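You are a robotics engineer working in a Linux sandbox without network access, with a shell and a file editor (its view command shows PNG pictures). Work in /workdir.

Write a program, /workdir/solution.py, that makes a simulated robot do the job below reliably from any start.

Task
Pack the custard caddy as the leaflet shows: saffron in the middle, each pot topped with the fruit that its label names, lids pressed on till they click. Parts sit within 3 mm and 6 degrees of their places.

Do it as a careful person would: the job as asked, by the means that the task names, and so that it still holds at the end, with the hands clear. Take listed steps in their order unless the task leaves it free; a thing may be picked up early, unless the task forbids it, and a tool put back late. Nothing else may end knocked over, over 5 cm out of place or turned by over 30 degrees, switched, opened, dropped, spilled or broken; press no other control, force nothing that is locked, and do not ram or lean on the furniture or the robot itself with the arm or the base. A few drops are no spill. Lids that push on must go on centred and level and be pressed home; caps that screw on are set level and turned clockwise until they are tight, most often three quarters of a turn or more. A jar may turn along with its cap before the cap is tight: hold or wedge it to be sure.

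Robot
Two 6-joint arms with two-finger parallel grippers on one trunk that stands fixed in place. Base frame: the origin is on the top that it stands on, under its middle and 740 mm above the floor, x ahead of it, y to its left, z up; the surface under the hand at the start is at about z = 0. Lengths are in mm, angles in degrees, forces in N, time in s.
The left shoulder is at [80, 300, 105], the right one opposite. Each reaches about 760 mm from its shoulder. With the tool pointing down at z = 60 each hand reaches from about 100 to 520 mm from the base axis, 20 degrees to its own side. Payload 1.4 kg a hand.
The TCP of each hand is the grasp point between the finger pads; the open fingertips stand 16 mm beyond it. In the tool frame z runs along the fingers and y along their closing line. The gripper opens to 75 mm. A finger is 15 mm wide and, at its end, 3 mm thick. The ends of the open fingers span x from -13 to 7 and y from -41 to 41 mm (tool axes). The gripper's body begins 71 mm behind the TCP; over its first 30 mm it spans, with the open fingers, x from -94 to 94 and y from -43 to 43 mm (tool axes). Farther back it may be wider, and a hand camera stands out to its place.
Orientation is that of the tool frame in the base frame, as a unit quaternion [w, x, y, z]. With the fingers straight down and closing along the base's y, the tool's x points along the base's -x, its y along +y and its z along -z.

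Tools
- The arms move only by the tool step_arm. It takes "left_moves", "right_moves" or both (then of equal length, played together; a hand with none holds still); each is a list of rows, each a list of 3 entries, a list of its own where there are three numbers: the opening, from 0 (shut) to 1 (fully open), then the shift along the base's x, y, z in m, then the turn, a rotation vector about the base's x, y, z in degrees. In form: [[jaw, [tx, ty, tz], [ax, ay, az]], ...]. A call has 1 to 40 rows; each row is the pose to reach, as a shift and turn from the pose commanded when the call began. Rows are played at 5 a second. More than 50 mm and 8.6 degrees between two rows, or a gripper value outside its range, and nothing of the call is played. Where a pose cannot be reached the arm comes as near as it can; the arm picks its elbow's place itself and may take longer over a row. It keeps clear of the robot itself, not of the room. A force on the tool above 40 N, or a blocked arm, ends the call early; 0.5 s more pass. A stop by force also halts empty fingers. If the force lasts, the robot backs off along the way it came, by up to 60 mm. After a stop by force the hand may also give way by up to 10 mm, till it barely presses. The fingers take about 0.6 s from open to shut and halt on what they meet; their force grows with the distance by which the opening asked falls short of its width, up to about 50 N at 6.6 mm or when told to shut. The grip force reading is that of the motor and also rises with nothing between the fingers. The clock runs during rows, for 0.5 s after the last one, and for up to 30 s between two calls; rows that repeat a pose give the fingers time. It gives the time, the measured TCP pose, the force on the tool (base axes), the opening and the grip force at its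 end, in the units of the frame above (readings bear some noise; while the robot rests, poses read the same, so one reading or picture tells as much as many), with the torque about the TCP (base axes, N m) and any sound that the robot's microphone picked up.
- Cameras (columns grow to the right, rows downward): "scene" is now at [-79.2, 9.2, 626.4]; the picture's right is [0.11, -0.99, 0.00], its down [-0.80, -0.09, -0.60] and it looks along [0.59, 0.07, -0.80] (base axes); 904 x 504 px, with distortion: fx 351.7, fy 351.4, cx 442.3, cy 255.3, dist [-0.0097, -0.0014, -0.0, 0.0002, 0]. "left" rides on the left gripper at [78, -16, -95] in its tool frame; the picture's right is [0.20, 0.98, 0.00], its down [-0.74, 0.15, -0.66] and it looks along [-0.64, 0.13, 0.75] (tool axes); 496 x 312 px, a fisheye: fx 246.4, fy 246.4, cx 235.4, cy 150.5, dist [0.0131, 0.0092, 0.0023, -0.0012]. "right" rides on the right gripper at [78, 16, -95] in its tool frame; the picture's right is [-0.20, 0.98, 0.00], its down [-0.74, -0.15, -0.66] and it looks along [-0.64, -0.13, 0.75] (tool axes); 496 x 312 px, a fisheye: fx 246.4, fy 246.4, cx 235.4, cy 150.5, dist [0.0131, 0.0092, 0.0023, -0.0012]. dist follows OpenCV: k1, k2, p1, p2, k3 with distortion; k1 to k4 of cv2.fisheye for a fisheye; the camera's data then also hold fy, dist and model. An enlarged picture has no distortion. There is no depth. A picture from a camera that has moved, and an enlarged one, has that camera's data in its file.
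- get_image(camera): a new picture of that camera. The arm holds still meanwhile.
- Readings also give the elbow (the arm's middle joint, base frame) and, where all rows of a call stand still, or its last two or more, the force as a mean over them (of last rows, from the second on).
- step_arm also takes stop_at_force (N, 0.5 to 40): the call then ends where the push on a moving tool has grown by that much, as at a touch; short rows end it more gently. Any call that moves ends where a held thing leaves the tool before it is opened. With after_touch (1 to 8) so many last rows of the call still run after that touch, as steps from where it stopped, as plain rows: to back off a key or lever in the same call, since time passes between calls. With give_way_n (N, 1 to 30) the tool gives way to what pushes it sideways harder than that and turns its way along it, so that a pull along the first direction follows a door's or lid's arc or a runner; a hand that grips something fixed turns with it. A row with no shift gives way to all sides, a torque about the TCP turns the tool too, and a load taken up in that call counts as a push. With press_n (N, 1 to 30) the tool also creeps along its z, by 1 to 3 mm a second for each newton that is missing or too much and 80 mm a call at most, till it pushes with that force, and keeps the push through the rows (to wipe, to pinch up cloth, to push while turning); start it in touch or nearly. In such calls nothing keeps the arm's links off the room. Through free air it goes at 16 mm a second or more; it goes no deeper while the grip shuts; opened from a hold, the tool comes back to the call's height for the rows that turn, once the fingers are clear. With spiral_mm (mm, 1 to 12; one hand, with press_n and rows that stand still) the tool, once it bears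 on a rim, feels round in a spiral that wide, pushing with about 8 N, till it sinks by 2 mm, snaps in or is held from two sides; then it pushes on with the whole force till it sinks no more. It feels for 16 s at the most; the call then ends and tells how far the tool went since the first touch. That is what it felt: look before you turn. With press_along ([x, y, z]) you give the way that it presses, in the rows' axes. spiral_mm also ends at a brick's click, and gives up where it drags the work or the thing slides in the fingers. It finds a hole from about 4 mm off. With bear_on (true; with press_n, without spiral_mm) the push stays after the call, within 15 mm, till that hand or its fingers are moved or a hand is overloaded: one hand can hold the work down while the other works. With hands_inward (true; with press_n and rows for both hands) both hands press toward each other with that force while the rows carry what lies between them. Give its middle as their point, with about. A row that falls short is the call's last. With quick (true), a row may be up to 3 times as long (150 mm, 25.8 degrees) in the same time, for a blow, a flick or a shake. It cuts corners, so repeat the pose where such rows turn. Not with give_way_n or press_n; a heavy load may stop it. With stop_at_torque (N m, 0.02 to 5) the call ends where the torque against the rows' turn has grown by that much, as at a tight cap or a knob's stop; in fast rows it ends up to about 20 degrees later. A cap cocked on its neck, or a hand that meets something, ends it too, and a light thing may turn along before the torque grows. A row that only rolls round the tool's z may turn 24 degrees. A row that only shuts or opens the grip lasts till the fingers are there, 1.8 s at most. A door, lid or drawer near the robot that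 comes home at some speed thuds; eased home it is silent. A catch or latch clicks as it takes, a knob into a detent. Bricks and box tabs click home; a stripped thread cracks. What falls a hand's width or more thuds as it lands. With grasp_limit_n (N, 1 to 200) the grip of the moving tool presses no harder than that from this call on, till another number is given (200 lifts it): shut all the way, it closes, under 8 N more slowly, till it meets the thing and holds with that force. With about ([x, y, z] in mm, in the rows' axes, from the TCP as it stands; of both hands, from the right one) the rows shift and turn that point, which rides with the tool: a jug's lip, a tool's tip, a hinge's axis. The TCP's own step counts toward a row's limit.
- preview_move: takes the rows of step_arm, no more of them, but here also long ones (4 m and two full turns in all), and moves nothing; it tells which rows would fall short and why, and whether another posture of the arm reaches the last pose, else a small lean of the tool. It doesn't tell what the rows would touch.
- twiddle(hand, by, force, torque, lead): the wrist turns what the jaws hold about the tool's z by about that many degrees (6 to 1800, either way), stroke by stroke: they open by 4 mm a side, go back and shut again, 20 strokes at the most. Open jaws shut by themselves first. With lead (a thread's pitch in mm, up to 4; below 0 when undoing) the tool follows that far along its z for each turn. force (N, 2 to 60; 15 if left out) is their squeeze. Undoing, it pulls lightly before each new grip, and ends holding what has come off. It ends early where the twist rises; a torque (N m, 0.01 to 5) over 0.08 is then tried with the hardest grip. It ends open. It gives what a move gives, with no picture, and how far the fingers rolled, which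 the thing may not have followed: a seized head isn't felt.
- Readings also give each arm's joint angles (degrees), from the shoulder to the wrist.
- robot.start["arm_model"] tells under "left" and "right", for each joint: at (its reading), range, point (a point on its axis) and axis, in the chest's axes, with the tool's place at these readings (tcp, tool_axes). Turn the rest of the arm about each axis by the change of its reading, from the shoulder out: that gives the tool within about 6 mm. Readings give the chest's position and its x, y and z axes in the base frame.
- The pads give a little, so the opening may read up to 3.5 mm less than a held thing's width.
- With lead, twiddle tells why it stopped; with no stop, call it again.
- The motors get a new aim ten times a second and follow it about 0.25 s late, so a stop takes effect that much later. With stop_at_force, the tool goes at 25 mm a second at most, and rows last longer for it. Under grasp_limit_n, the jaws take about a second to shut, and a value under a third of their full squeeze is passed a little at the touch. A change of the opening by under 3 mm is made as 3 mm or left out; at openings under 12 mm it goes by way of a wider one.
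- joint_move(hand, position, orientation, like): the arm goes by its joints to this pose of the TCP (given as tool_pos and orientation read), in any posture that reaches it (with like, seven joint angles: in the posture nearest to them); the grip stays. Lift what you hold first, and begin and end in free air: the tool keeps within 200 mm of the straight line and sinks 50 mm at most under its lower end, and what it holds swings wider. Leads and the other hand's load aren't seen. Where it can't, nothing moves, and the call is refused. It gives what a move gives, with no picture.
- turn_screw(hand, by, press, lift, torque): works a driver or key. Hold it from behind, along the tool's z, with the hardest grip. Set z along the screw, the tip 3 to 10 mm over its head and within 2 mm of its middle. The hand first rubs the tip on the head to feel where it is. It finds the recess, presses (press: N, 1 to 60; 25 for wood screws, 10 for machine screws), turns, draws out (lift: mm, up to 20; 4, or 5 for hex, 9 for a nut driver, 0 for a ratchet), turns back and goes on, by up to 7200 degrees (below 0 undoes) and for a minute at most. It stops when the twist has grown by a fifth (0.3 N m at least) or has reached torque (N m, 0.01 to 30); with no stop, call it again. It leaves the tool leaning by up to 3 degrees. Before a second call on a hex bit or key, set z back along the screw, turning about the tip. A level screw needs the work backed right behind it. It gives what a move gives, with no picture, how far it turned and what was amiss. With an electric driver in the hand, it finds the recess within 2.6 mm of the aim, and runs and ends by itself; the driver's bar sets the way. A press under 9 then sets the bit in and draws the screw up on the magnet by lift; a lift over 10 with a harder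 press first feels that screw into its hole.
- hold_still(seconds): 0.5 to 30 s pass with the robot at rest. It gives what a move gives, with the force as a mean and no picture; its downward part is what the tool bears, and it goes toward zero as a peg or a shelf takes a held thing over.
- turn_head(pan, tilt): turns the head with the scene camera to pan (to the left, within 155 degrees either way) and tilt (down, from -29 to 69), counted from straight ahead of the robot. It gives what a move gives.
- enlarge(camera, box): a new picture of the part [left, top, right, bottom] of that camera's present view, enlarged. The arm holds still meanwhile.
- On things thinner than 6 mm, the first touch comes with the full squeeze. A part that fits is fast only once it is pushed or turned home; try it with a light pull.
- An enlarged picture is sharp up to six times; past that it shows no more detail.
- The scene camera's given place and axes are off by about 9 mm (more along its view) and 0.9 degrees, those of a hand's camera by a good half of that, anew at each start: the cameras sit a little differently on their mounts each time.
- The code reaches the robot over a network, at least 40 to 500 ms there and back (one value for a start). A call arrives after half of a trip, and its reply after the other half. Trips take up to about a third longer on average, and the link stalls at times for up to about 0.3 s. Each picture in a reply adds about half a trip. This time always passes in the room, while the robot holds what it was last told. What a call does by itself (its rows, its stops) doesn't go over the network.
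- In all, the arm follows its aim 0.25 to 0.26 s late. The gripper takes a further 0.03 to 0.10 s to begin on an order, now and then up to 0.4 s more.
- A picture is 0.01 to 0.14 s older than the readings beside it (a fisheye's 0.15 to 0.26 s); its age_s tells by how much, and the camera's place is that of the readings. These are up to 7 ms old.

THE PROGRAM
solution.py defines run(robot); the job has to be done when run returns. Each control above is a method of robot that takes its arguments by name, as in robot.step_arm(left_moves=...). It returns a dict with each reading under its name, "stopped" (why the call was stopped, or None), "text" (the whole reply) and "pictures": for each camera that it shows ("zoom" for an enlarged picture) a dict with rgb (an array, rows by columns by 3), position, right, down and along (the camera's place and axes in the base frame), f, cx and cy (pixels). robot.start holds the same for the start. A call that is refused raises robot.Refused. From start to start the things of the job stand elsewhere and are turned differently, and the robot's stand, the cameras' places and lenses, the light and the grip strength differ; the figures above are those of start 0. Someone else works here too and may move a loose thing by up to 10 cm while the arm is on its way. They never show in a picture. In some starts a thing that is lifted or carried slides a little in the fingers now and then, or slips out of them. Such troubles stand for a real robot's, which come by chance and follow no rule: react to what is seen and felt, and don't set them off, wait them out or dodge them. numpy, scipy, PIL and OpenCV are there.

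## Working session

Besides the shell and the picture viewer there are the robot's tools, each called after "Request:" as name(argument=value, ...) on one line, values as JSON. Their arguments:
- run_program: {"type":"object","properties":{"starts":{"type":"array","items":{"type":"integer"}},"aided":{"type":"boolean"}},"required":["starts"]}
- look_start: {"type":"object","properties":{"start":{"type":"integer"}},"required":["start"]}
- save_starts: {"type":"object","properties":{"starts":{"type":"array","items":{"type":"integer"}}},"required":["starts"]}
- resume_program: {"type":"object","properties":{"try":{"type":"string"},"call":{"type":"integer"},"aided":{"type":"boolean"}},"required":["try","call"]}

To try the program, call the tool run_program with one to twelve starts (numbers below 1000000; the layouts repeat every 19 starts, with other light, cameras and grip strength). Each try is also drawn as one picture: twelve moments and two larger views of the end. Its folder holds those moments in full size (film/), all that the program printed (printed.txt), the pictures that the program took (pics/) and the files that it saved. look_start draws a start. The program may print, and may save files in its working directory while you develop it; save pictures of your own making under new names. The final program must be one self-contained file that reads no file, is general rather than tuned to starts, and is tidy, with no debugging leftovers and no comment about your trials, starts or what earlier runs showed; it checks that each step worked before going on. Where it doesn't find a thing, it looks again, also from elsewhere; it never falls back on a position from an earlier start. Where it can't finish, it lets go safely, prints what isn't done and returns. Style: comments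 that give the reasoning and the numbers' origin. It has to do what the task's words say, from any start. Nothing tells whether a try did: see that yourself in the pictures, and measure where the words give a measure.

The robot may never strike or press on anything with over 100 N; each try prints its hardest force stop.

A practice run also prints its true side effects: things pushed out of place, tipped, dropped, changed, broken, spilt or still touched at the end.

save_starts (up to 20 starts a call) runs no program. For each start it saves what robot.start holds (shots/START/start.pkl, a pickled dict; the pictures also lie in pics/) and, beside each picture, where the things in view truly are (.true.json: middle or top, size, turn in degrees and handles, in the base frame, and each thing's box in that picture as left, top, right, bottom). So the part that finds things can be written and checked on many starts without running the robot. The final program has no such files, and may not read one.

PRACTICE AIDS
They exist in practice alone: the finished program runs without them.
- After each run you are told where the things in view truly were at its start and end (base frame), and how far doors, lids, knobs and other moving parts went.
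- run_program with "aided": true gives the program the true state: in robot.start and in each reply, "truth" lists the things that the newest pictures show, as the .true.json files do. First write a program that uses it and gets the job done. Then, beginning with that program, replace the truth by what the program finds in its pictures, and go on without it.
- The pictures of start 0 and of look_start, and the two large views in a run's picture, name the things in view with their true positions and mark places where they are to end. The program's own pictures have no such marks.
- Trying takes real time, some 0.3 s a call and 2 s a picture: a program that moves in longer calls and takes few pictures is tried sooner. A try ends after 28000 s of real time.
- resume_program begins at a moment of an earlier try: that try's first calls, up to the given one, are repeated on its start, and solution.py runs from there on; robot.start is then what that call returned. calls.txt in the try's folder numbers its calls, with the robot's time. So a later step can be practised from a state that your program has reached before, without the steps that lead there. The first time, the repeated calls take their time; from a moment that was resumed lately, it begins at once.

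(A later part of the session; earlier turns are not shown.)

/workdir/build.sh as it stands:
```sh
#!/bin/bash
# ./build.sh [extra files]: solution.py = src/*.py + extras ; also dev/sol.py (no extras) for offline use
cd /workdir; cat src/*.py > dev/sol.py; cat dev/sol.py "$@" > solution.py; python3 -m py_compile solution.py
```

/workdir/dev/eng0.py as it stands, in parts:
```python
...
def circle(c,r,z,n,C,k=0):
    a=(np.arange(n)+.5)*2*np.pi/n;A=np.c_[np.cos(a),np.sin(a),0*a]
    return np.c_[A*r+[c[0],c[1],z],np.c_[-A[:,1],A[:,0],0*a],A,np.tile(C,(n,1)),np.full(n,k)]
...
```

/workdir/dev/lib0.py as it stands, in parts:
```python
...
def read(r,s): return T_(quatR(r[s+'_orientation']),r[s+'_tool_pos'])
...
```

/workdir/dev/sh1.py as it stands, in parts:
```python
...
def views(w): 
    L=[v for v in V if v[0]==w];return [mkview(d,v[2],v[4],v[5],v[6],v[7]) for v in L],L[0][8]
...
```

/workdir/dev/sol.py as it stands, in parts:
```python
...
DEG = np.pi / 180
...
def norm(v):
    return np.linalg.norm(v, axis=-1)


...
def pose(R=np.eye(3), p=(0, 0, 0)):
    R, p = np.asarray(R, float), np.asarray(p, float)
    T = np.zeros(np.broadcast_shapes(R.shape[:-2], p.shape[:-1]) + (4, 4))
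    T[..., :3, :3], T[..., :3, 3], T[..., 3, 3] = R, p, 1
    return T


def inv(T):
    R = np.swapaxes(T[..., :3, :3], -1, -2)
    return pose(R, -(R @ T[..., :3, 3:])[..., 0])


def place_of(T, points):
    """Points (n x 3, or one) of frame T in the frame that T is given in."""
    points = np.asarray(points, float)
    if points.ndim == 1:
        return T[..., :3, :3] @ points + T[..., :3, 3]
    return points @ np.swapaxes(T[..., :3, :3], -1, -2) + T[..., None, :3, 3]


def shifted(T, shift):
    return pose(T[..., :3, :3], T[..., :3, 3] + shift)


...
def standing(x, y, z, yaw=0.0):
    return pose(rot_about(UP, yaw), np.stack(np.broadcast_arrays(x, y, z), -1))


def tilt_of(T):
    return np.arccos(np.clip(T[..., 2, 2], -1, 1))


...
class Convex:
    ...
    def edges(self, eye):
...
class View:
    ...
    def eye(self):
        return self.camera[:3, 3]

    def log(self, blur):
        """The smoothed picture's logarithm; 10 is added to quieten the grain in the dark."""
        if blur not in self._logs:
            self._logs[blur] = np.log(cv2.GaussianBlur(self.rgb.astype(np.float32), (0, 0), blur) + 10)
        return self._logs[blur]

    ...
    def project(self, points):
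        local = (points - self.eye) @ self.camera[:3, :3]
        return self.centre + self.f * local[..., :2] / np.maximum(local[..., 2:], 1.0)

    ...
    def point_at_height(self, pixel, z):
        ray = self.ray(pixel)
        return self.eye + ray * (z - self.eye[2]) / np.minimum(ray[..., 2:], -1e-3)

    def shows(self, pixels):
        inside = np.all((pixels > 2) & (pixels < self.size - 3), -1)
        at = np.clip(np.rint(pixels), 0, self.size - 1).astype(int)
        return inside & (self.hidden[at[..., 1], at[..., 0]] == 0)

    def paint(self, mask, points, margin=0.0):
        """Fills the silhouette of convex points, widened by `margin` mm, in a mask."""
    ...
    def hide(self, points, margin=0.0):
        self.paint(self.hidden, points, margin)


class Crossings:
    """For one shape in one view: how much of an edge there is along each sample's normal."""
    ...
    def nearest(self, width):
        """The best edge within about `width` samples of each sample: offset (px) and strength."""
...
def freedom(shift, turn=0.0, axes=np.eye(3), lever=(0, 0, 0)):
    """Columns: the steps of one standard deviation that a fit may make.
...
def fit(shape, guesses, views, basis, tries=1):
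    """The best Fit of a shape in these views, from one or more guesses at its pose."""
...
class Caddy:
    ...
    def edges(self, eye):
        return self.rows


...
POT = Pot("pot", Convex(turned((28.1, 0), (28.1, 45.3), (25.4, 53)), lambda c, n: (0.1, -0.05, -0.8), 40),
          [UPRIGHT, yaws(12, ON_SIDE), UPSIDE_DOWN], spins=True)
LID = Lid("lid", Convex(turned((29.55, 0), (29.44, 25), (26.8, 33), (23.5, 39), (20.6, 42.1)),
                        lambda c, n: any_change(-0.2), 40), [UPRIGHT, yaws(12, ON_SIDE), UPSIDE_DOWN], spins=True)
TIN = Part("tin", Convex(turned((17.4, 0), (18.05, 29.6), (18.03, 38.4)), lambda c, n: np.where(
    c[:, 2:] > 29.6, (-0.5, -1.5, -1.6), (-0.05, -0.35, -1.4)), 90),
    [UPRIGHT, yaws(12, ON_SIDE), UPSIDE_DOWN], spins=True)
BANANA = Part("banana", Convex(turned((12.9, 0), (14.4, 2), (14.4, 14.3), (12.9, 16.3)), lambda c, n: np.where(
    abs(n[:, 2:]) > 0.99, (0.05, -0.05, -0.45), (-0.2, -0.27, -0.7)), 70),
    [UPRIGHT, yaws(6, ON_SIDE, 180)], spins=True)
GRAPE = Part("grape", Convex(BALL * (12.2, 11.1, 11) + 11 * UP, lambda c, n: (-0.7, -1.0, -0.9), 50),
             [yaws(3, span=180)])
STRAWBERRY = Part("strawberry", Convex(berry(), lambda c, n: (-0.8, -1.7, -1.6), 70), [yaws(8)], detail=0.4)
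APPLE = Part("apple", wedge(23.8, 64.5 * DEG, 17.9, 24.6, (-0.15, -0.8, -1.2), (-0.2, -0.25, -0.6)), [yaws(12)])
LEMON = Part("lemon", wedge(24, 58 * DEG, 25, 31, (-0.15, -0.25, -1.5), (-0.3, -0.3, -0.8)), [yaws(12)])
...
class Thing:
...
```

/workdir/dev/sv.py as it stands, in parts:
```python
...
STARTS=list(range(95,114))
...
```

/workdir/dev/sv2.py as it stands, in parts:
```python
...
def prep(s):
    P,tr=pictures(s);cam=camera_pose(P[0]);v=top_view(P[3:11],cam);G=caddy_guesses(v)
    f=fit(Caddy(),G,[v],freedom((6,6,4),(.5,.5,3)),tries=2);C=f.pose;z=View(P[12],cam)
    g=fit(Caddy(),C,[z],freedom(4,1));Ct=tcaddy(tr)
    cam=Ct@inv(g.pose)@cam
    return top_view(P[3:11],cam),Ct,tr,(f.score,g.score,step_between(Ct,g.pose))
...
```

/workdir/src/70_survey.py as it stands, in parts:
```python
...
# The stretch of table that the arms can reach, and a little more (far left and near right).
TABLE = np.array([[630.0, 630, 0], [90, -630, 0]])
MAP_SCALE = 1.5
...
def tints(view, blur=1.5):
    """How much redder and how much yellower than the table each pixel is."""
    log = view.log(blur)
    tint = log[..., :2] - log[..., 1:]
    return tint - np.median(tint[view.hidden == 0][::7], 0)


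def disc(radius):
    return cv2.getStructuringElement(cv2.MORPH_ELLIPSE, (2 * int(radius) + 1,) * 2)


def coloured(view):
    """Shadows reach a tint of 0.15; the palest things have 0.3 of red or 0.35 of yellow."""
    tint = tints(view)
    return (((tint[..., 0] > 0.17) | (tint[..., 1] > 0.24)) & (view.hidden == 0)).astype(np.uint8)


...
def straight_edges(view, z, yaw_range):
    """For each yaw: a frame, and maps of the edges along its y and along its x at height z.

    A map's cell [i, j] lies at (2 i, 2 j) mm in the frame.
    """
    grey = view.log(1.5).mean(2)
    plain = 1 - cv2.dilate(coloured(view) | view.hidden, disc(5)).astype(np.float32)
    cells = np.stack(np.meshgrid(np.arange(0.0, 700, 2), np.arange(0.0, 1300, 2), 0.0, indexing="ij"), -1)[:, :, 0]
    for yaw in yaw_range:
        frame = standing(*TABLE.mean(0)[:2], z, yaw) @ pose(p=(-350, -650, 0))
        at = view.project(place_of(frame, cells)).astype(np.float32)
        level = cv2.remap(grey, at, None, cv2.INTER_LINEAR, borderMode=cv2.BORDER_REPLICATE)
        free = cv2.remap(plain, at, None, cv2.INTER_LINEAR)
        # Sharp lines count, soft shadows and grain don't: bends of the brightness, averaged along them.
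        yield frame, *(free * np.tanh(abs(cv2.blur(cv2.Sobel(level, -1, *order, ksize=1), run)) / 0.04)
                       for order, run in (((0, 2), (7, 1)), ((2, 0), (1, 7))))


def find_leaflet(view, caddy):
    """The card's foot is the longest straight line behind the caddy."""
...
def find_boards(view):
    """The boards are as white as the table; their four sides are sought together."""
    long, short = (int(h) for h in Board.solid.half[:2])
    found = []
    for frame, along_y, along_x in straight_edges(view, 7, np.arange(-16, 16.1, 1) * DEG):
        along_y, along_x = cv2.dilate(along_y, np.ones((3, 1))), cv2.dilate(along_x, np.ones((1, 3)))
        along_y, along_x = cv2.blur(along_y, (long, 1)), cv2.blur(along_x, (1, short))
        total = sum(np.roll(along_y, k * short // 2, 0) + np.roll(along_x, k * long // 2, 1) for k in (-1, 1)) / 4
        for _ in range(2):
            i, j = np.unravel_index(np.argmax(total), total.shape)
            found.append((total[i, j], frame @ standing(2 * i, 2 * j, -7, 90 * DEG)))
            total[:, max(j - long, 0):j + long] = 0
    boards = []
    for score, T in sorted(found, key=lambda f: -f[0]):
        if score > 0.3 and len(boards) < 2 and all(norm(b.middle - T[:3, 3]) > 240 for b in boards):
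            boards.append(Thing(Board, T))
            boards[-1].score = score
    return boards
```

View /workdir/tmp/m0.png

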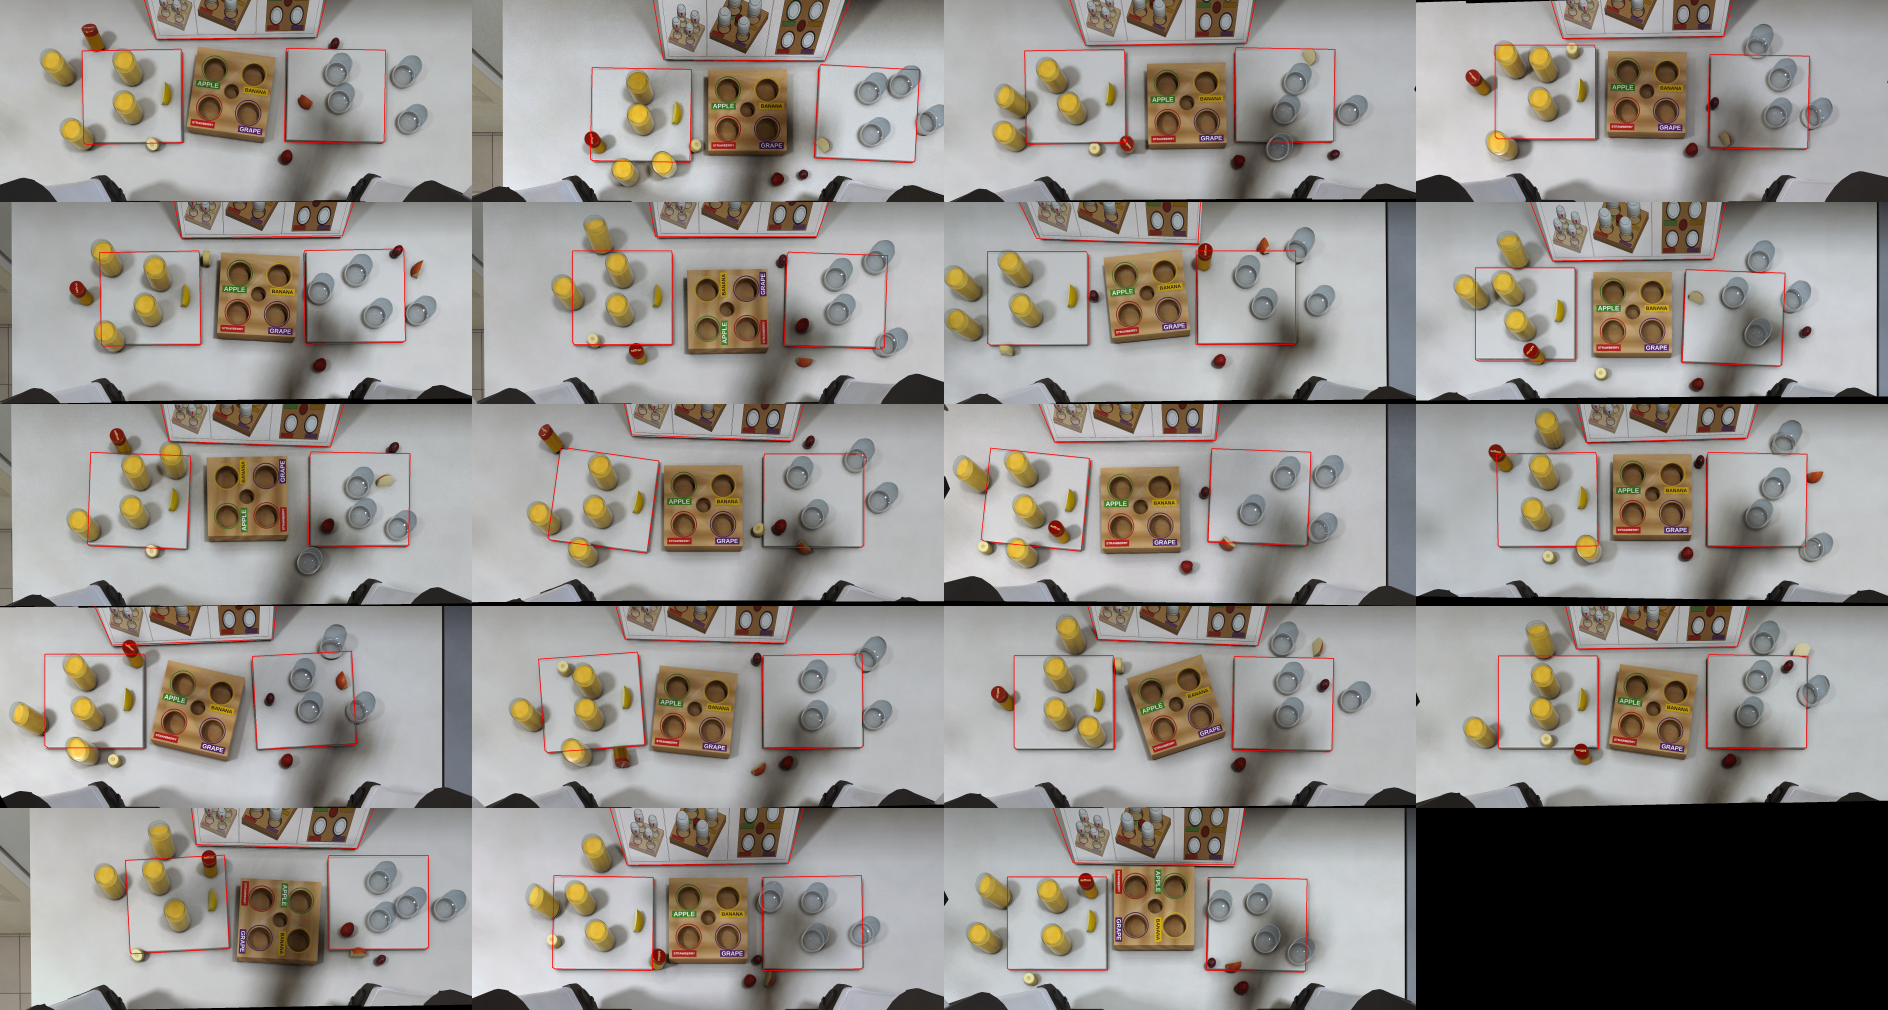

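```bash
cd /workdir && python3 - <<'E'
s=open('src/70_survey.py').read()
s=s.replace("TABLE = np.array([[630.0, 630, 0], [90, -630, 0]])","TABLE = np.array([[640.0, 700, 0], [90, -700, 0]])")
s=s.replace("np.arange(0.0, 1300, 2)","np.arange(0.0, 1400, 2)").replace("(-350, -650, 0)","(-350, -700, 0)")
s=s.replace("            boards[-1].score = score\n","")
s+='''

def lift_needed(part, T, supports):
    """How far a part must rise to lie on the table and the given boxes, not in or over them."""
    points = place_of(T, part.hull.cloud)
    floor = np.zeros(len(points))
    for thing in supports:
        solid = thing.shape.solid
        over = np.all(abs(place_of(inv(thing.pose), points) - solid.middle)[:, :2] < solid.half[:2] - 2, 1)
        floor[over] = np.maximum(floor[over], 2 * solid.half[2])
    return (floor - points[:, 2]).max()


def laid_down(part, T, eye, supports):
    """The pose slid along the line of sight until the part rests on something."""
    sight = eye - place_of(T, part.solid.middle)
    for _ in range(3):
        T = shifted(T, sight / sight[2] * lift_needed(part, T, supports))
    return T


def resting_guesses(part, view, pixel, supports, rests=slice(None)):
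    middle = view.point_at_height(pixel, part.solid.middle[2] + 5)
    return np.array([laid_down(part, pose(R, middle - R @ part.solid.middle), view.eye, supports)
                     for R in part.rests[rests]])


def silhouette(view, cloud, margin=0.0):
    return view.paint(np.zeros_like(view.hidden), cloud, margin) > 0


def overlap(view, part, T, patch):
    """Intersection over union of a part's silhouette and a patch (a convex polygon of pixels)."""
    outline = cv2.convexHull(view.project(place_of(T, part.hull.cloud)).astype(np.float32))
    common = cv2.intersectConvexConvex(outline, patch)[0]
    return common / (cv2.contourArea(outline) + cv2.contourArea(patch) - common)


def find_large(part, view, evidence, least, supports):
    """Pots or lids: fitted at the peaks of a map, each hiding what it explains from the next."""
    found = []
    evidence = cv2.GaussianBlur(evidence * (view.hidden == 0), (0, 0), 14 * MAP_SCALE)
    for _ in range(9):
        peak = np.array(np.unravel_index(np.argmax(evidence), evidence.shape)[::-1])
        if len(found) == 4 or evidence.max() < least:
            break
        basis = freedom((9, 9, 2), (8, 8, 0), lever=part.solid.middle)
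        best = fit(part, resting_guesses(part, view, peak, supports, slice(1)), [view], basis, tries=4)
        cv2.circle(evidence, tuple(int(v) for v in peak), int(22 * MAP_SCALE), 0, -1)
        print("   ", part.name, round(best.score, 2), round(best.shown, 2))
        if best.score > 0.45:
            found.append(Thing(part, laid_down(part, best.pose, view.eye, supports)))
            view.hide(place_of(found[-1].pose, part.hull.cloud), 1.5)
            evidence[silhouette(view, found[-1].cloud, 4)] = 0
    return found


def find_small(parts, view, supports):
    """Each patch of colour is tried as each part; the best matches are handed out first."""
    mask = cv2.morphologyEx(coloured(view), cv2.MORPH_OPEN, disc(4 * MAP_SCALE))
    patches = [cv2.convexHull(c).astype(np.float32)
               for c in cv2.findContours(mask, cv2.RETR_EXTERNAL, cv2.CHAIN_APPROX_SIMPLE)[0]]
    matches = []
    for k, patch in enumerate(patches):
        moments = cv2.moments(patch)
        pixel = np.array([moments["m10"], moments["m01"]]) / moments["m00"]
        for part in parts:
            guesses = resting_guesses(part, view, pixel, supports)
            shares = np.array([overlap(view, part, T, patch) for T in guesses])
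            if shares.max() > 0.35:
                basis = freedom((3, 3, 2), 11, lever=part.solid.middle)
                best = fit(part, guesses[np.argsort(-shares)[:6]], [view], basis)
                matches.append((best.score * overlap(view, part, best.pose, patch), k, part, best.pose, best.score))
    found, used = [], set()
    for value, k, part, T, sc in sorted(matches, key=lambda m: -m[0]):
        if value > 0.2 and not {k, part} & used:
            used |= {k, part}
            found.append(Thing(part, laid_down(part, T, view.eye, supports)))
            found[-1].info = (value, sc, max([m[0] for m in matches if m[1] == k and m[2] is not part], default=0), max([m[0] for m in matches if m[1] != k and m[2] is part], default=0))
    return found
'''
open('src/70_survey.py','w').write(s)
E
./build.sh && cat > dev/sv3.py <<'E'
from sv2 import *
import io,contextlib
NM={'pot':'custard pot','lid':'dome lid','tin':'saffron tin','banana':'banana slice','grape':'seedless grape','strawberry':'ripe strawberry','apple':'apple piece','lemon':'lemon wedge'}
def cmp(t,tr):
    c=[x for x in tr if x['name']==NM[t.shape.name]]
    if not c: return ''
    x=min(c,key=lambda x:norm(t.middle-x['centre']));e=t.middle-x['centre']
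    return '%.0f/%.0f'%(norm(e),min(tilt_of(t.pose)/DEG,180-tilt_of(t.pose)/DEG)-min(x['tilt'],180-x['tilt']))
if __name__=='__main__':
  ims=[]
  for s in [int(a) for a in sys.argv[1:]] or STARTS:
    v,C,tr,info=prep(s);L=find_leaflet(v,C)
    for l in L: v.hide(l.cloud,6)
    B=find_boards(v);v.hide(Thing(Caddy,C).cloud,2);t0=time.time()
    tint=tints(v);buf=io.StringIO()
    with contextlib.redirect_stdout(buf):
        pots=find_large(POT,v,((tint[...,1]>.35)&(tint[...,0]<.5)).astype(np.float32),.7,B)
        u=np.clip(128-400*tint.sum(2),0,255).astype(np.uint8);ev=np.clip((u*1.-cv2.medianBlur(u,181))/400,-.02,.15).astype(np.float32)
        h=v.hidden.copy();v.hidden|=coloured(v)
        lids=find_large(LID,v,ev,.02,B);v.hidden=h
    t1=time.time();small=find_small([TIN,BANANA,GRAPE,STRAWBERRY,APPLE,LEMON],v,B);t2=time.time()
    print(s,' '.join(l.split()[1] for l in buf.getvalue().splitlines()),'|',' '.join(cmp(t,tr) for t in pots+lids),'%.1f %.1f'%(t1-t0,t2-t1))
    print('    ',' '.join('%s %s (%.2f %.2f %.2f)'%(t.shape.name[:3],cmp(t,tr),t.info[0],*t.info[2:]) for t in sorted(small,key=lambda t:t.shape.name)))
E
cd dev; python3 sv3.py
```

```text
95 0.44 0.43 0.46 0.45 0.19 0.27 0.16 0.21 0.22 0.16 0.18 0.23 0.8 0.18 0.84 0.8 0.09 0.81 | 1/1 2/0 3/0 3/0 2/0 2/0 2.5 3.7
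     app 3/9 (0.81 0.24 0.23) ban 0/0 (0.49 0.07 0.37) gra 7/13 (0.77 0.12 0.23) lem  (0.47 0.37 0.19) str 2/3 (0.52 0.36 0.17) tin 2/-2 (0.41 0.19 0.07)
96 0.46 0.51 0.53 0.54 0.28 0.24 0.26 0.08 0.2 0.71 0.8 0.07 0.23 | 2/2 1/1 1/1 3/-5 1/-1 1/0 1.4 2.7
     app 1/4 (0.30 0.18 0.16) ban 1/-7 (0.27 0.08 0.26) gra 0/12 (0.85 0.13 0.21) lem  (0.57 0.20 0.10) str 1/6 (0.47 0.26 0.13) tin 1/0 (0.58 0.13 0.17)
97 0.46 0.43 0.44 0.43 0.23 0.28 0.44 0.16 0.22 0.86 0.21 0.18 0.83 0.26 0.2 0.81 0.15 0.2 | 2/1 1/-0 2/1 2/0 1.7 2.8
     app 2/2 (0.29 0.11 0.23) ban 2/4 (0.42 0.07 0.36) gra 2/-32 (0.66 0.12 0.19) lem  (0.46 0.36 0.07) str 1/3 (0.37 0.30 0.12) tin 3/2 (0.23 0.19 0.13)
98 0.43 0.44 0.45 0.41 0.26 0.27 0.42 0.18 0.17 0.16 0.2 0.12 0.13 0.11 0.16 0.62 0.11 0.17 | 2/0 2/-0 1.8 2.8
     app 2/4 (0.39 0.15 0.25) ban 1/1 (0.44 0.09 0.35) gra 1/8 (0.78 0.11 0.20) lem  (0.43 0.34 0.13) str 1/2 (0.57 0.35 0.09) tin 4/1 (0.52 0.13 0.12)
99 0.44 0.49 0.5 0.47 0.26 0.19 0.19 0.15 0.15 0.14 0.15 0.15 0.16 0.17 0.82 0.8 | 1/0 1/1 1/0 1/0 1/0 1.5 2.4
     app 2/3 (0.63 0.24 0.32) ban 2/-2 (0.27 0.09 0.32) gra 1/5 (0.83 0.17 0.22) lem  (0.65 0.32 0.24) str 1/4 (0.49 0.32 0.17) tin 1/0 (0.57 0.12 0.08)
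100 0.37 0.46 0.43 0.49 0.21 0.27 0.19 0.42 0.24 0.23 0.23 0.09 0.14 0.76 0.81 0.77 0.77 | 3/1 2/1 3/0 3/-0 2/0 2/0 1.9 3.3
     app 1/2 (0.72 0.28 0.32) ban 3/1 (0.34 0.07 0.30) gra 2/7 (0.69 0.14 0.21) lem  (0.59 0.32 0.11) str 2/5 (0.40 0.30 0.17) tin 2/0 (0.51 0.20 0.06)
101 0.44 0.43 0.47 0.42 0.24 0.24 0.23 0.17 0.18 0.66 0.76 0.78 0.76 | 3/1 2/1 2/0 3/0 2/1 1.4 2.9
     app 2/-5 (0.43 0.24 0.32) gra 1/8 (0.80 0.13 0.22) lem 4/3 (0.59 0.32 0.12) str 3/2 (0.59 0.44 0.15) tin 1/1 (0.50 0.15 0.11)
102 0.38 0.45 0.44 0.45 0.14 0.26 0.26 0.16 0.16 0.67 0.75 0.08 0.77 0.18 0.8 | 1/0 1/0 1/0 1/0 1/1 1.6 2.8
     app 1/3 (0.44 0.20 0.27) ban 1/1 (0.50 0.06 0.35) gra 1/13 (0.75 0.12 0.21) lem 4/6 (0.50 0.35 0.09) str 1/3 (0.53 0.35 0.11) tin 1/2 (0.44 0.18 0.10)
103 0.41 0.42 0.43 0.45 0.27 0.25 0.25 0.45 0.24 0.25 0.83 0.2 0.1 0.2 0.26 0.79 0.76 0.14 | 1/1 2/0 2/0 2.2 2.6
     gra 3/10 (0.83 0.12 0.21) lem  (0.47 0.33 0.14) str 2/5 (0.38 0.27 0.14) tin 2/1 (0.40 0.14 0.06)
104 0.47 0.46 0.48 0.5 0.2 0.21 0.1 0.7 0.83 0.17 0.8 0.78 | 1/1 2/1 1/1 1/1 2/0 2/0 1/0 2/1 1.6 2.6
     ban 2/-1 (0.23 0.08 0.37) gra 1/9 (0.84 0.14 0.20) lem  (0.45 0.25 0.15) str 1/2 (0.52 0.37 0.14) tin 2/1 (0.47 0.15 0.07)
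105 0.37 0.42 0.46 0.43 0.17 0.25 0.15 0.43 0.18 0.19 0.21 0.12 0.2 0.21 0.2 0.7 0.78 0.19 | 1/1 1/-0 1/0 1.9 2.8
     app 1/-2 (0.29 0.10 0.34) ban 2/2 (0.41 0.10 0.39) gra 1/11 (0.55 0.12 0.21) lem 2/2 (0.63 0.34 0.09) str 1/2 (0.48 0.39 0.14) tin 1/0 (0.50 0.16 0.18)
106 0.43 0.39 0.47 0.52 0.25 0.28 0.18 0.18 0.59 0.78 0.79 0.73 | 1/1 2/-3 0/0 1/0 1/0 1/1 1.3 2.7
     app 1/3 (0.64 0.22 0.23) ban 1/0 (0.39 0.06 0.39) gra 0/11 (0.81 0.12 0.20) lem  (0.49 0.36 0.22) str 1/6 (0.53 0.39 0.19) tin 1/1 (0.52 0.12 0.13)
107 0.43 0.37 0.47 0.28 0.14 0.44 0.2 0.17 0.42 0.65 0.3 0.79 0.81 0.73 | 1/1 1/-0 1/0 1/0 0/0 1.5 3.6
     app 0/2 (0.79 0.22 0.36) ban 1/3 (0.47 0.08 0.34) gra 1/12 (0.78 0.11 0.23) lem 3/2 (0.61 0.36 0.13) str 1/1 (0.55 0.34 0.18) tin 1/0 (0.29 0.14 0.08)
108 0.43 0.43 0.44 0.5 0.25 0.28 0.27 0.21 0.17 0.66 0.2 0.18 0.81 0.8 0.1 0.76 | 2/-2 2/-0 2/1 1/0 1/1 1.6 2.6
     app 1/2 (0.62 0.40 0.22) ban 3/1 (0.44 0.11 0.40) gra 1/6 (0.70 0.11 0.14) lem  (0.35 0.36 0.13) str 1/4 (0.23 0.20 0.11) tin 3/-2 (0.38 0.13 0.05)
109 0.45 0.41 0.48 0.47 0.26 0.18 0.21 0.2 0.81 0.13 0.81 0.8 0.75 | 2/1 2/0 2/1 2/0 2/0 1/0 1/1 1.3 3.1
     app 1/3 (0.53 0.25 0.23) gra 2/5 (0.80 0.12 0.21) lem  (0.43 0.37 0.15) str 1/6 (0.45 0.31 0.11) tin 2/1 (0.47 0.14 0.06)
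110 0.37 0.47 0.44 0.43 0.25 0.16 0.23 0.3 0.18 0.19 0.21 0.08 0.39 0.2 0.17 0.81 0.15 0.8 | 0/1 1/0 1/0 2.5 3.4
     ban 1/1 (0.38 0.04 0.29) gra 1/12 (0.76 0.14 0.15) lem  (0.50 0.29 0.10) str 2/7 (0.24 0.20 0.16) tin 1/1 (0.47 0.16 0.05)
111 0.34 0.43 0.45 0.51 0.26 0.3 0.15 0.2 0.18 0.82 0.77 0.83 0.78 | 4/1 2/1 3/0 2/0 3/0 2/1 2.0 2.9
     app 2/-2 (0.58 0.18 0.30) gra 2/7 (0.75 0.13 0.22) lem  (0.60 0.30 0.12) str 2/7 (0.54 0.38 0.10) tin 2/0 (0.56 0.20 0.07)
112 0.2 0.46 0.44 0.47 0.28 0.19 0.17 0.19 0.17 0.12 0.82 0.72 0.07 0.82 0.17 0.08 0.14 0.2 | 1/0 1/0 1/0 1/0 1/0 1.7 2.8
     app 2/4 (0.40 0.10 0.23) ban 3/3 (0.43 0.11 0.36) gra 1/11 (0.62 0.11 0.20) lem  (0.36 0.33 0.09) str 1/2 (0.52 0.36 0.18)
113 0.38 0.44 0.43 0.49 0.22 0.44 0.27 0.16 0.19 0.18 0.26 0.82 0.17 0.11 0.29 0.84 0.3 0.79 | 1/1 1/0 1/1 1/0 1.7 2.8
     app 1/3 (0.61 0.23 0.26) ban 1/0 (0.45 0.07 0.38) gra 1/5 (0.88 0.13 0.16) lem 3/5 (0.47 0.38 0.19) str 2/2 (0.31 0.24 0.15) tin 1/0 (0.55 0.15 0.06)
```

```bash
cd /workdir/dev && cat > sv4.py <<'E'
from sv3 import *
import sh1,collections
def groups(part,T,v,acc):
    rows=part.edges(place_of(inv(T),v.eye));c=Crossings(part,T,v,freedom(1),1.5);ok=v.shows(v.project(place_of(T,rows[:,:3])));rows=rows[ok]
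    off,st=c.nearest(1.5);eye=place_of(inv(T),v.eye);L=v.log(.7*c.pitch)
    at=lambda k:cv2.remap(L,(c.pixels+c.normal*(off*(abs(off)<2*c.pitch)+k*c.pitch)[:,None]).astype(np.float32)[None],None,cv2.INTER_LINEAR)[0]
    j=at(2)-at(-2)
    for r,o,s,jj in zip(rows,off/c.pixels_per_mm,st,j):
        near=r[:2]@eye[:2]>0;vert=abs(r[5])>.7
        key=('side',) if vert else (round(float(norm(r[:2]))*1)/1,round(float(r[2])),'near' if near else 'far')
        acc[key+(tuple(np.round(r[9:12],2).tolist()).__repr__(),)].append(np.r_[o,s,jj])
def report(acc):
    for k,a in sorted(acc.items(),key=str):
        a=np.array(a)
        if len(a)>25: print('  ',k,len(a),'off %.2f (%.2f) str %.2f'%(np.median(a[:,0]),np.median(abs(a[:,0]-np.median(a[:,0]))),np.median(a[:,1])),np.median(a[:,2:],0).round(2),a[:,2:].std(0).round(2))
if __name__=='__main__':
  D=[prep(s) for s in STARTS[:10]]
  for part in [globals()[a] for a in sys.argv[1:]]:
    acc=collections.defaultdict(list);sc=[]
    for v,C,tr,_ in D:
        for t in tr:
            if t['name']==NM[part.name] and t['tilt']==0:
                T=standing(*t['centre'],t['yaw']*DEG+(np.pi/2 if part is STRAWBERRY else 0)*0)@pose(p=-part.solid.middle);f=fit(part,T,[v],freedom((2,2,1),2),tries=2);groups(part,f.pose,v,acc);sc.append(f.score)
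    print(part.name,'scene',np.percentile(sc,[0,50,100]));report(acc)
    vs,T=sh1.views({'lid':'dome','strawberry':'straw'}.get(part.name,part.name));acc=collections.defaultdict(list);sc=[]
    T=fit(part,T@pose(p=-part.solid.middle),vs,freedom(3,3),tries=2).pose
    for v in vs: f=fit(part,T,[v],freedom(1,1));groups(part,f.pose,v,acc);sc.append(f.score)
    print(part.name,'hand',np.round(sc,2));report(acc)
E
python3 sv4.py POT TIN BANANA
```

```text
pot scene [0.416 0.453 0.521]
   ('side', '(-0.1, 0.05, 0.5)') 108 off -0.96 (0.32) str 0.53 [-0.07  0.01  0.28] [0.11 0.11 0.17]
   (25.0, 53, 'far', '(0.25, nan, nan)') 630 off 0.02 (0.15) str 1.56 [0.15 0.13 0.15] [0.12 0.12 0.16]
   (25.0, 53, 'near', '(-0.27, -0.2, 0.03)') 560 off -0.66 (0.41) str 0.42 [-0.13 -0.1  -0.  ] [0.07 0.08 0.09]
   (27.0, 4, 'near', '(-0.1, 0.05, 0.5)') 507 off 0.51 (0.68) str 0.33 [-0.18 -0.11  0.05] [0.17 0.16 0.13]
   (27.0, 42, 'far', '(-0.15, -0.0, 0.9)') 531 off -0.02 (0.09) str 0.96 [-0.12  0.03  0.74] [0.12 0.13 0.2 ]
   (27.0, 42, 'near', '(-0.17, -0.1, 0.06)') 560 off 0.02 (0.23) str 0.87 [-0.14 -0.13  0.02] [0.05 0.06 0.2 ]
   (27.0, 42, 'near', '(0.05, 0.05, -0.4)') 477 off -0.39 (0.31) str 0.47 [ 0.11  0.08 -0.07] [0.06 0.07 0.2 ]
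   (28.0, 45, 'near', '(0.2, nan, nan)') 490 off 0.01 (0.24) str 2.68 [-0.18 -0.15  0.1 ] [0.11 0.14 0.26]
pot hand [0.32 0.32 0.33 0.34 0.35 0.34 0.35 0.34]
   ('side', '(-0.1, 0.05, 0.5)') 121 off -0.22 (0.18) str 0.17 [-0.01  0.02  0.11] [0.09 0.11 0.19]
   (25.0, 53, 'far', '(0.25, nan, nan)') 144 off -0.01 (0.02) str 3.01 [0.23 0.22 0.21] [0.06 0.07 0.14]
   (25.0, 53, 'near', '(-0.27, -0.2, 0.03)') 128 off -0.06 (0.19) str 0.55 [-0.15 -0.12 -0.01] [0.1  0.11 0.14]
   (27.0, 4, 'near', '(-0.1, 0.05, 0.5)') 106 off 0.07 (0.12) str 0.46 [-0.18 -0.12  0.05] [0.11 0.12 0.12]
   (27.0, 42, 'far', '(-0.15, -0.0, 0.9)') 105 off 0.38 (0.04) str 0.74 [-0.1   0.04  0.6 ] [0.08 0.1  0.2 ]
   (27.0, 42, 'near', '(-0.17, -0.1, 0.06)') 128 off -0.25 (0.17) str 0.41 [-0.08 -0.06  0.03] [0.13 0.15 0.26]
   (27.0, 42, 'near', '(0.05, 0.05, -0.4)') 79 off 0.30 (0.20) str 0.20 [ 0.08  0.07 -0.  ] [0.1  0.11 0.17]
   (28.0, 45, 'near', '(0.2, nan, nan)') 112 off 0.01 (0.03) str 1.80 [0.05 0.07 0.21] [0.14 0.14 0.18]
tin scene [0.408 0.497 0.577]
   ('side', '(0.05, 0.35, 1.4)') 55 off -0.50 (0.16) str 0.60 [0.09 0.3  0.84] [0.19 0.31 0.17]
   ('side', '(0.5, 1.5, 1.6)') 28 off -0.12 (0.11) str 0.94 [0.39 1.05 1.52] [0.09 0.19 0.22]
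   (17.0, 0, 'near', '(0.05, 0.35, 1.4)') 149 off -0.19 (0.19) str 0.80 [0.   0.2  0.93] [0.15 0.17 0.35]
   (18.0, 30, 'near', '(-0.45, -1.15, -0.2)') 103 off 0.13 (0.11) str 0.76 [-0.32 -0.83 -0.17] [0.1  0.13 0.29]
   (18.0, 30, 'near', '(0.45, 1.15, 0.2)') 46 off -0.18 (0.10) str 0.67 [0.27 0.75 0.15] [0.09 0.11 0.26]
   (18.0, 38, 'far', '(0.5, 1.5, 1.6)') 151 off -0.15 (0.06) str 1.39 [0.38 1.53 1.75] [0.14 0.19 0.25]
tin hand [0.33 0.33 0.34 0.38 0.49 0.5  0.49 0.3 ]
   ('side', '(0.05, 0.35, 1.4)') 114 off -0.09 (0.16) str 0.53 [0.16 0.35 0.77] [0.19 0.21 0.22]
   ('side', '(0.5, 1.5, 1.6)') 34 off 0.03 (0.03) str 0.57 [0.43 0.73 0.8 ] [0.25 0.33 0.45]
   (17.0, 0, 'near', '(0.05, 0.35, 1.4)') 149 off 0.01 (0.18) str 0.43 [-0.12  0.06  0.56] [0.17 0.16 0.27]
   (18.0, 30, 'near', '(-0.45, -1.15, -0.2)') 91 off 0.00 (0.02) str 1.02 [-0.41 -0.86  0.02] [0.28 0.25 0.26]
   (18.0, 30, 'near', '(0.45, 1.15, 0.2)') 55 off -0.00 (0.02) str 0.90 [0.31 0.8  0.01] [0.23 0.26 0.2 ]
   (18.0, 38, 'far', '(0.5, 1.5, 1.6)') 179 off -0.00 (0.04) str 1.13 [0.42 0.99 1.27] [0.42 0.45 0.65]
banana scene [0.347 0.464 0.535]
   (13.0, 16, 'far', '(0.25, 0.22, 0.25)') 48 off -0.15 (0.15) str 1.19 [0.25 0.23 0.07] [0.22 0.23 0.25]
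   (13.0, 16, 'near', '(0.25, 0.22, 0.25)') 62 off -0.08 (0.09) str 1.82 [0.29 0.33 0.47] [0.1 0.1 0.1]
   (14.0, 14, 'far', '(0.2, 0.27, 0.7)') 55 off 0.94 (0.37) str 0.29 [-0.14 -0.09  0.14] [0.3  0.32 0.35]
   (14.0, 2, 'near', '(0.2, 0.27, 0.7)') 55 off 0.20 (0.31) str 0.58 [-0.03  0.05  0.39] [0.31 0.33 0.34]
banana hand [0.5  0.35 0.36 0.31 0.31 0.39 0.37 0.34]
   ('side', '(0.2, 0.27, 0.7)') 74 off -0.00 (0.08) str 0.42 [-0.04  0.01  0.28] [0.16 0.17 0.2 ]
   (13.0, 0, 'near', '(0.2, 0.27, 0.7)') 43 off 0.76 (0.20) str 0.24 [-0.43 -0.43 -0.34] [0.24 0.24 0.27]
   (13.0, 16, 'far', '(-0.05, 0.05, 0.45)') 73 off 0.28 (0.20) str 0.63 [-0.27 -0.21  0.1 ] [0.24 0.26 0.28]
   (13.0, 16, 'far', '(0.25, 0.22, 0.25)') 49 off 0.03 (0.05) str 1.12 [0.28 0.26 0.11] [0.25 0.26 0.3 ]
   (13.0, 16, 'near', '(0.25, 0.22, 0.25)') 122 off 0.01 (0.07) str 0.93 [0.09 0.12 0.23] [0.13 0.13 0.12]
   (14.0, 14, 'far', '(0.2, 0.27, 0.7)') 63 off 0.10 (0.17) str 0.73 [-0.09 -0.02  0.36] [0.23 0.25 0.28]
   (14.0, 2, 'near', '(0.2, 0.27, 0.7)') 80 off 0.48 (0.17) str 0.38 [-0.21 -0.17  0.08] [0.38 0.37 0.4 ]
```

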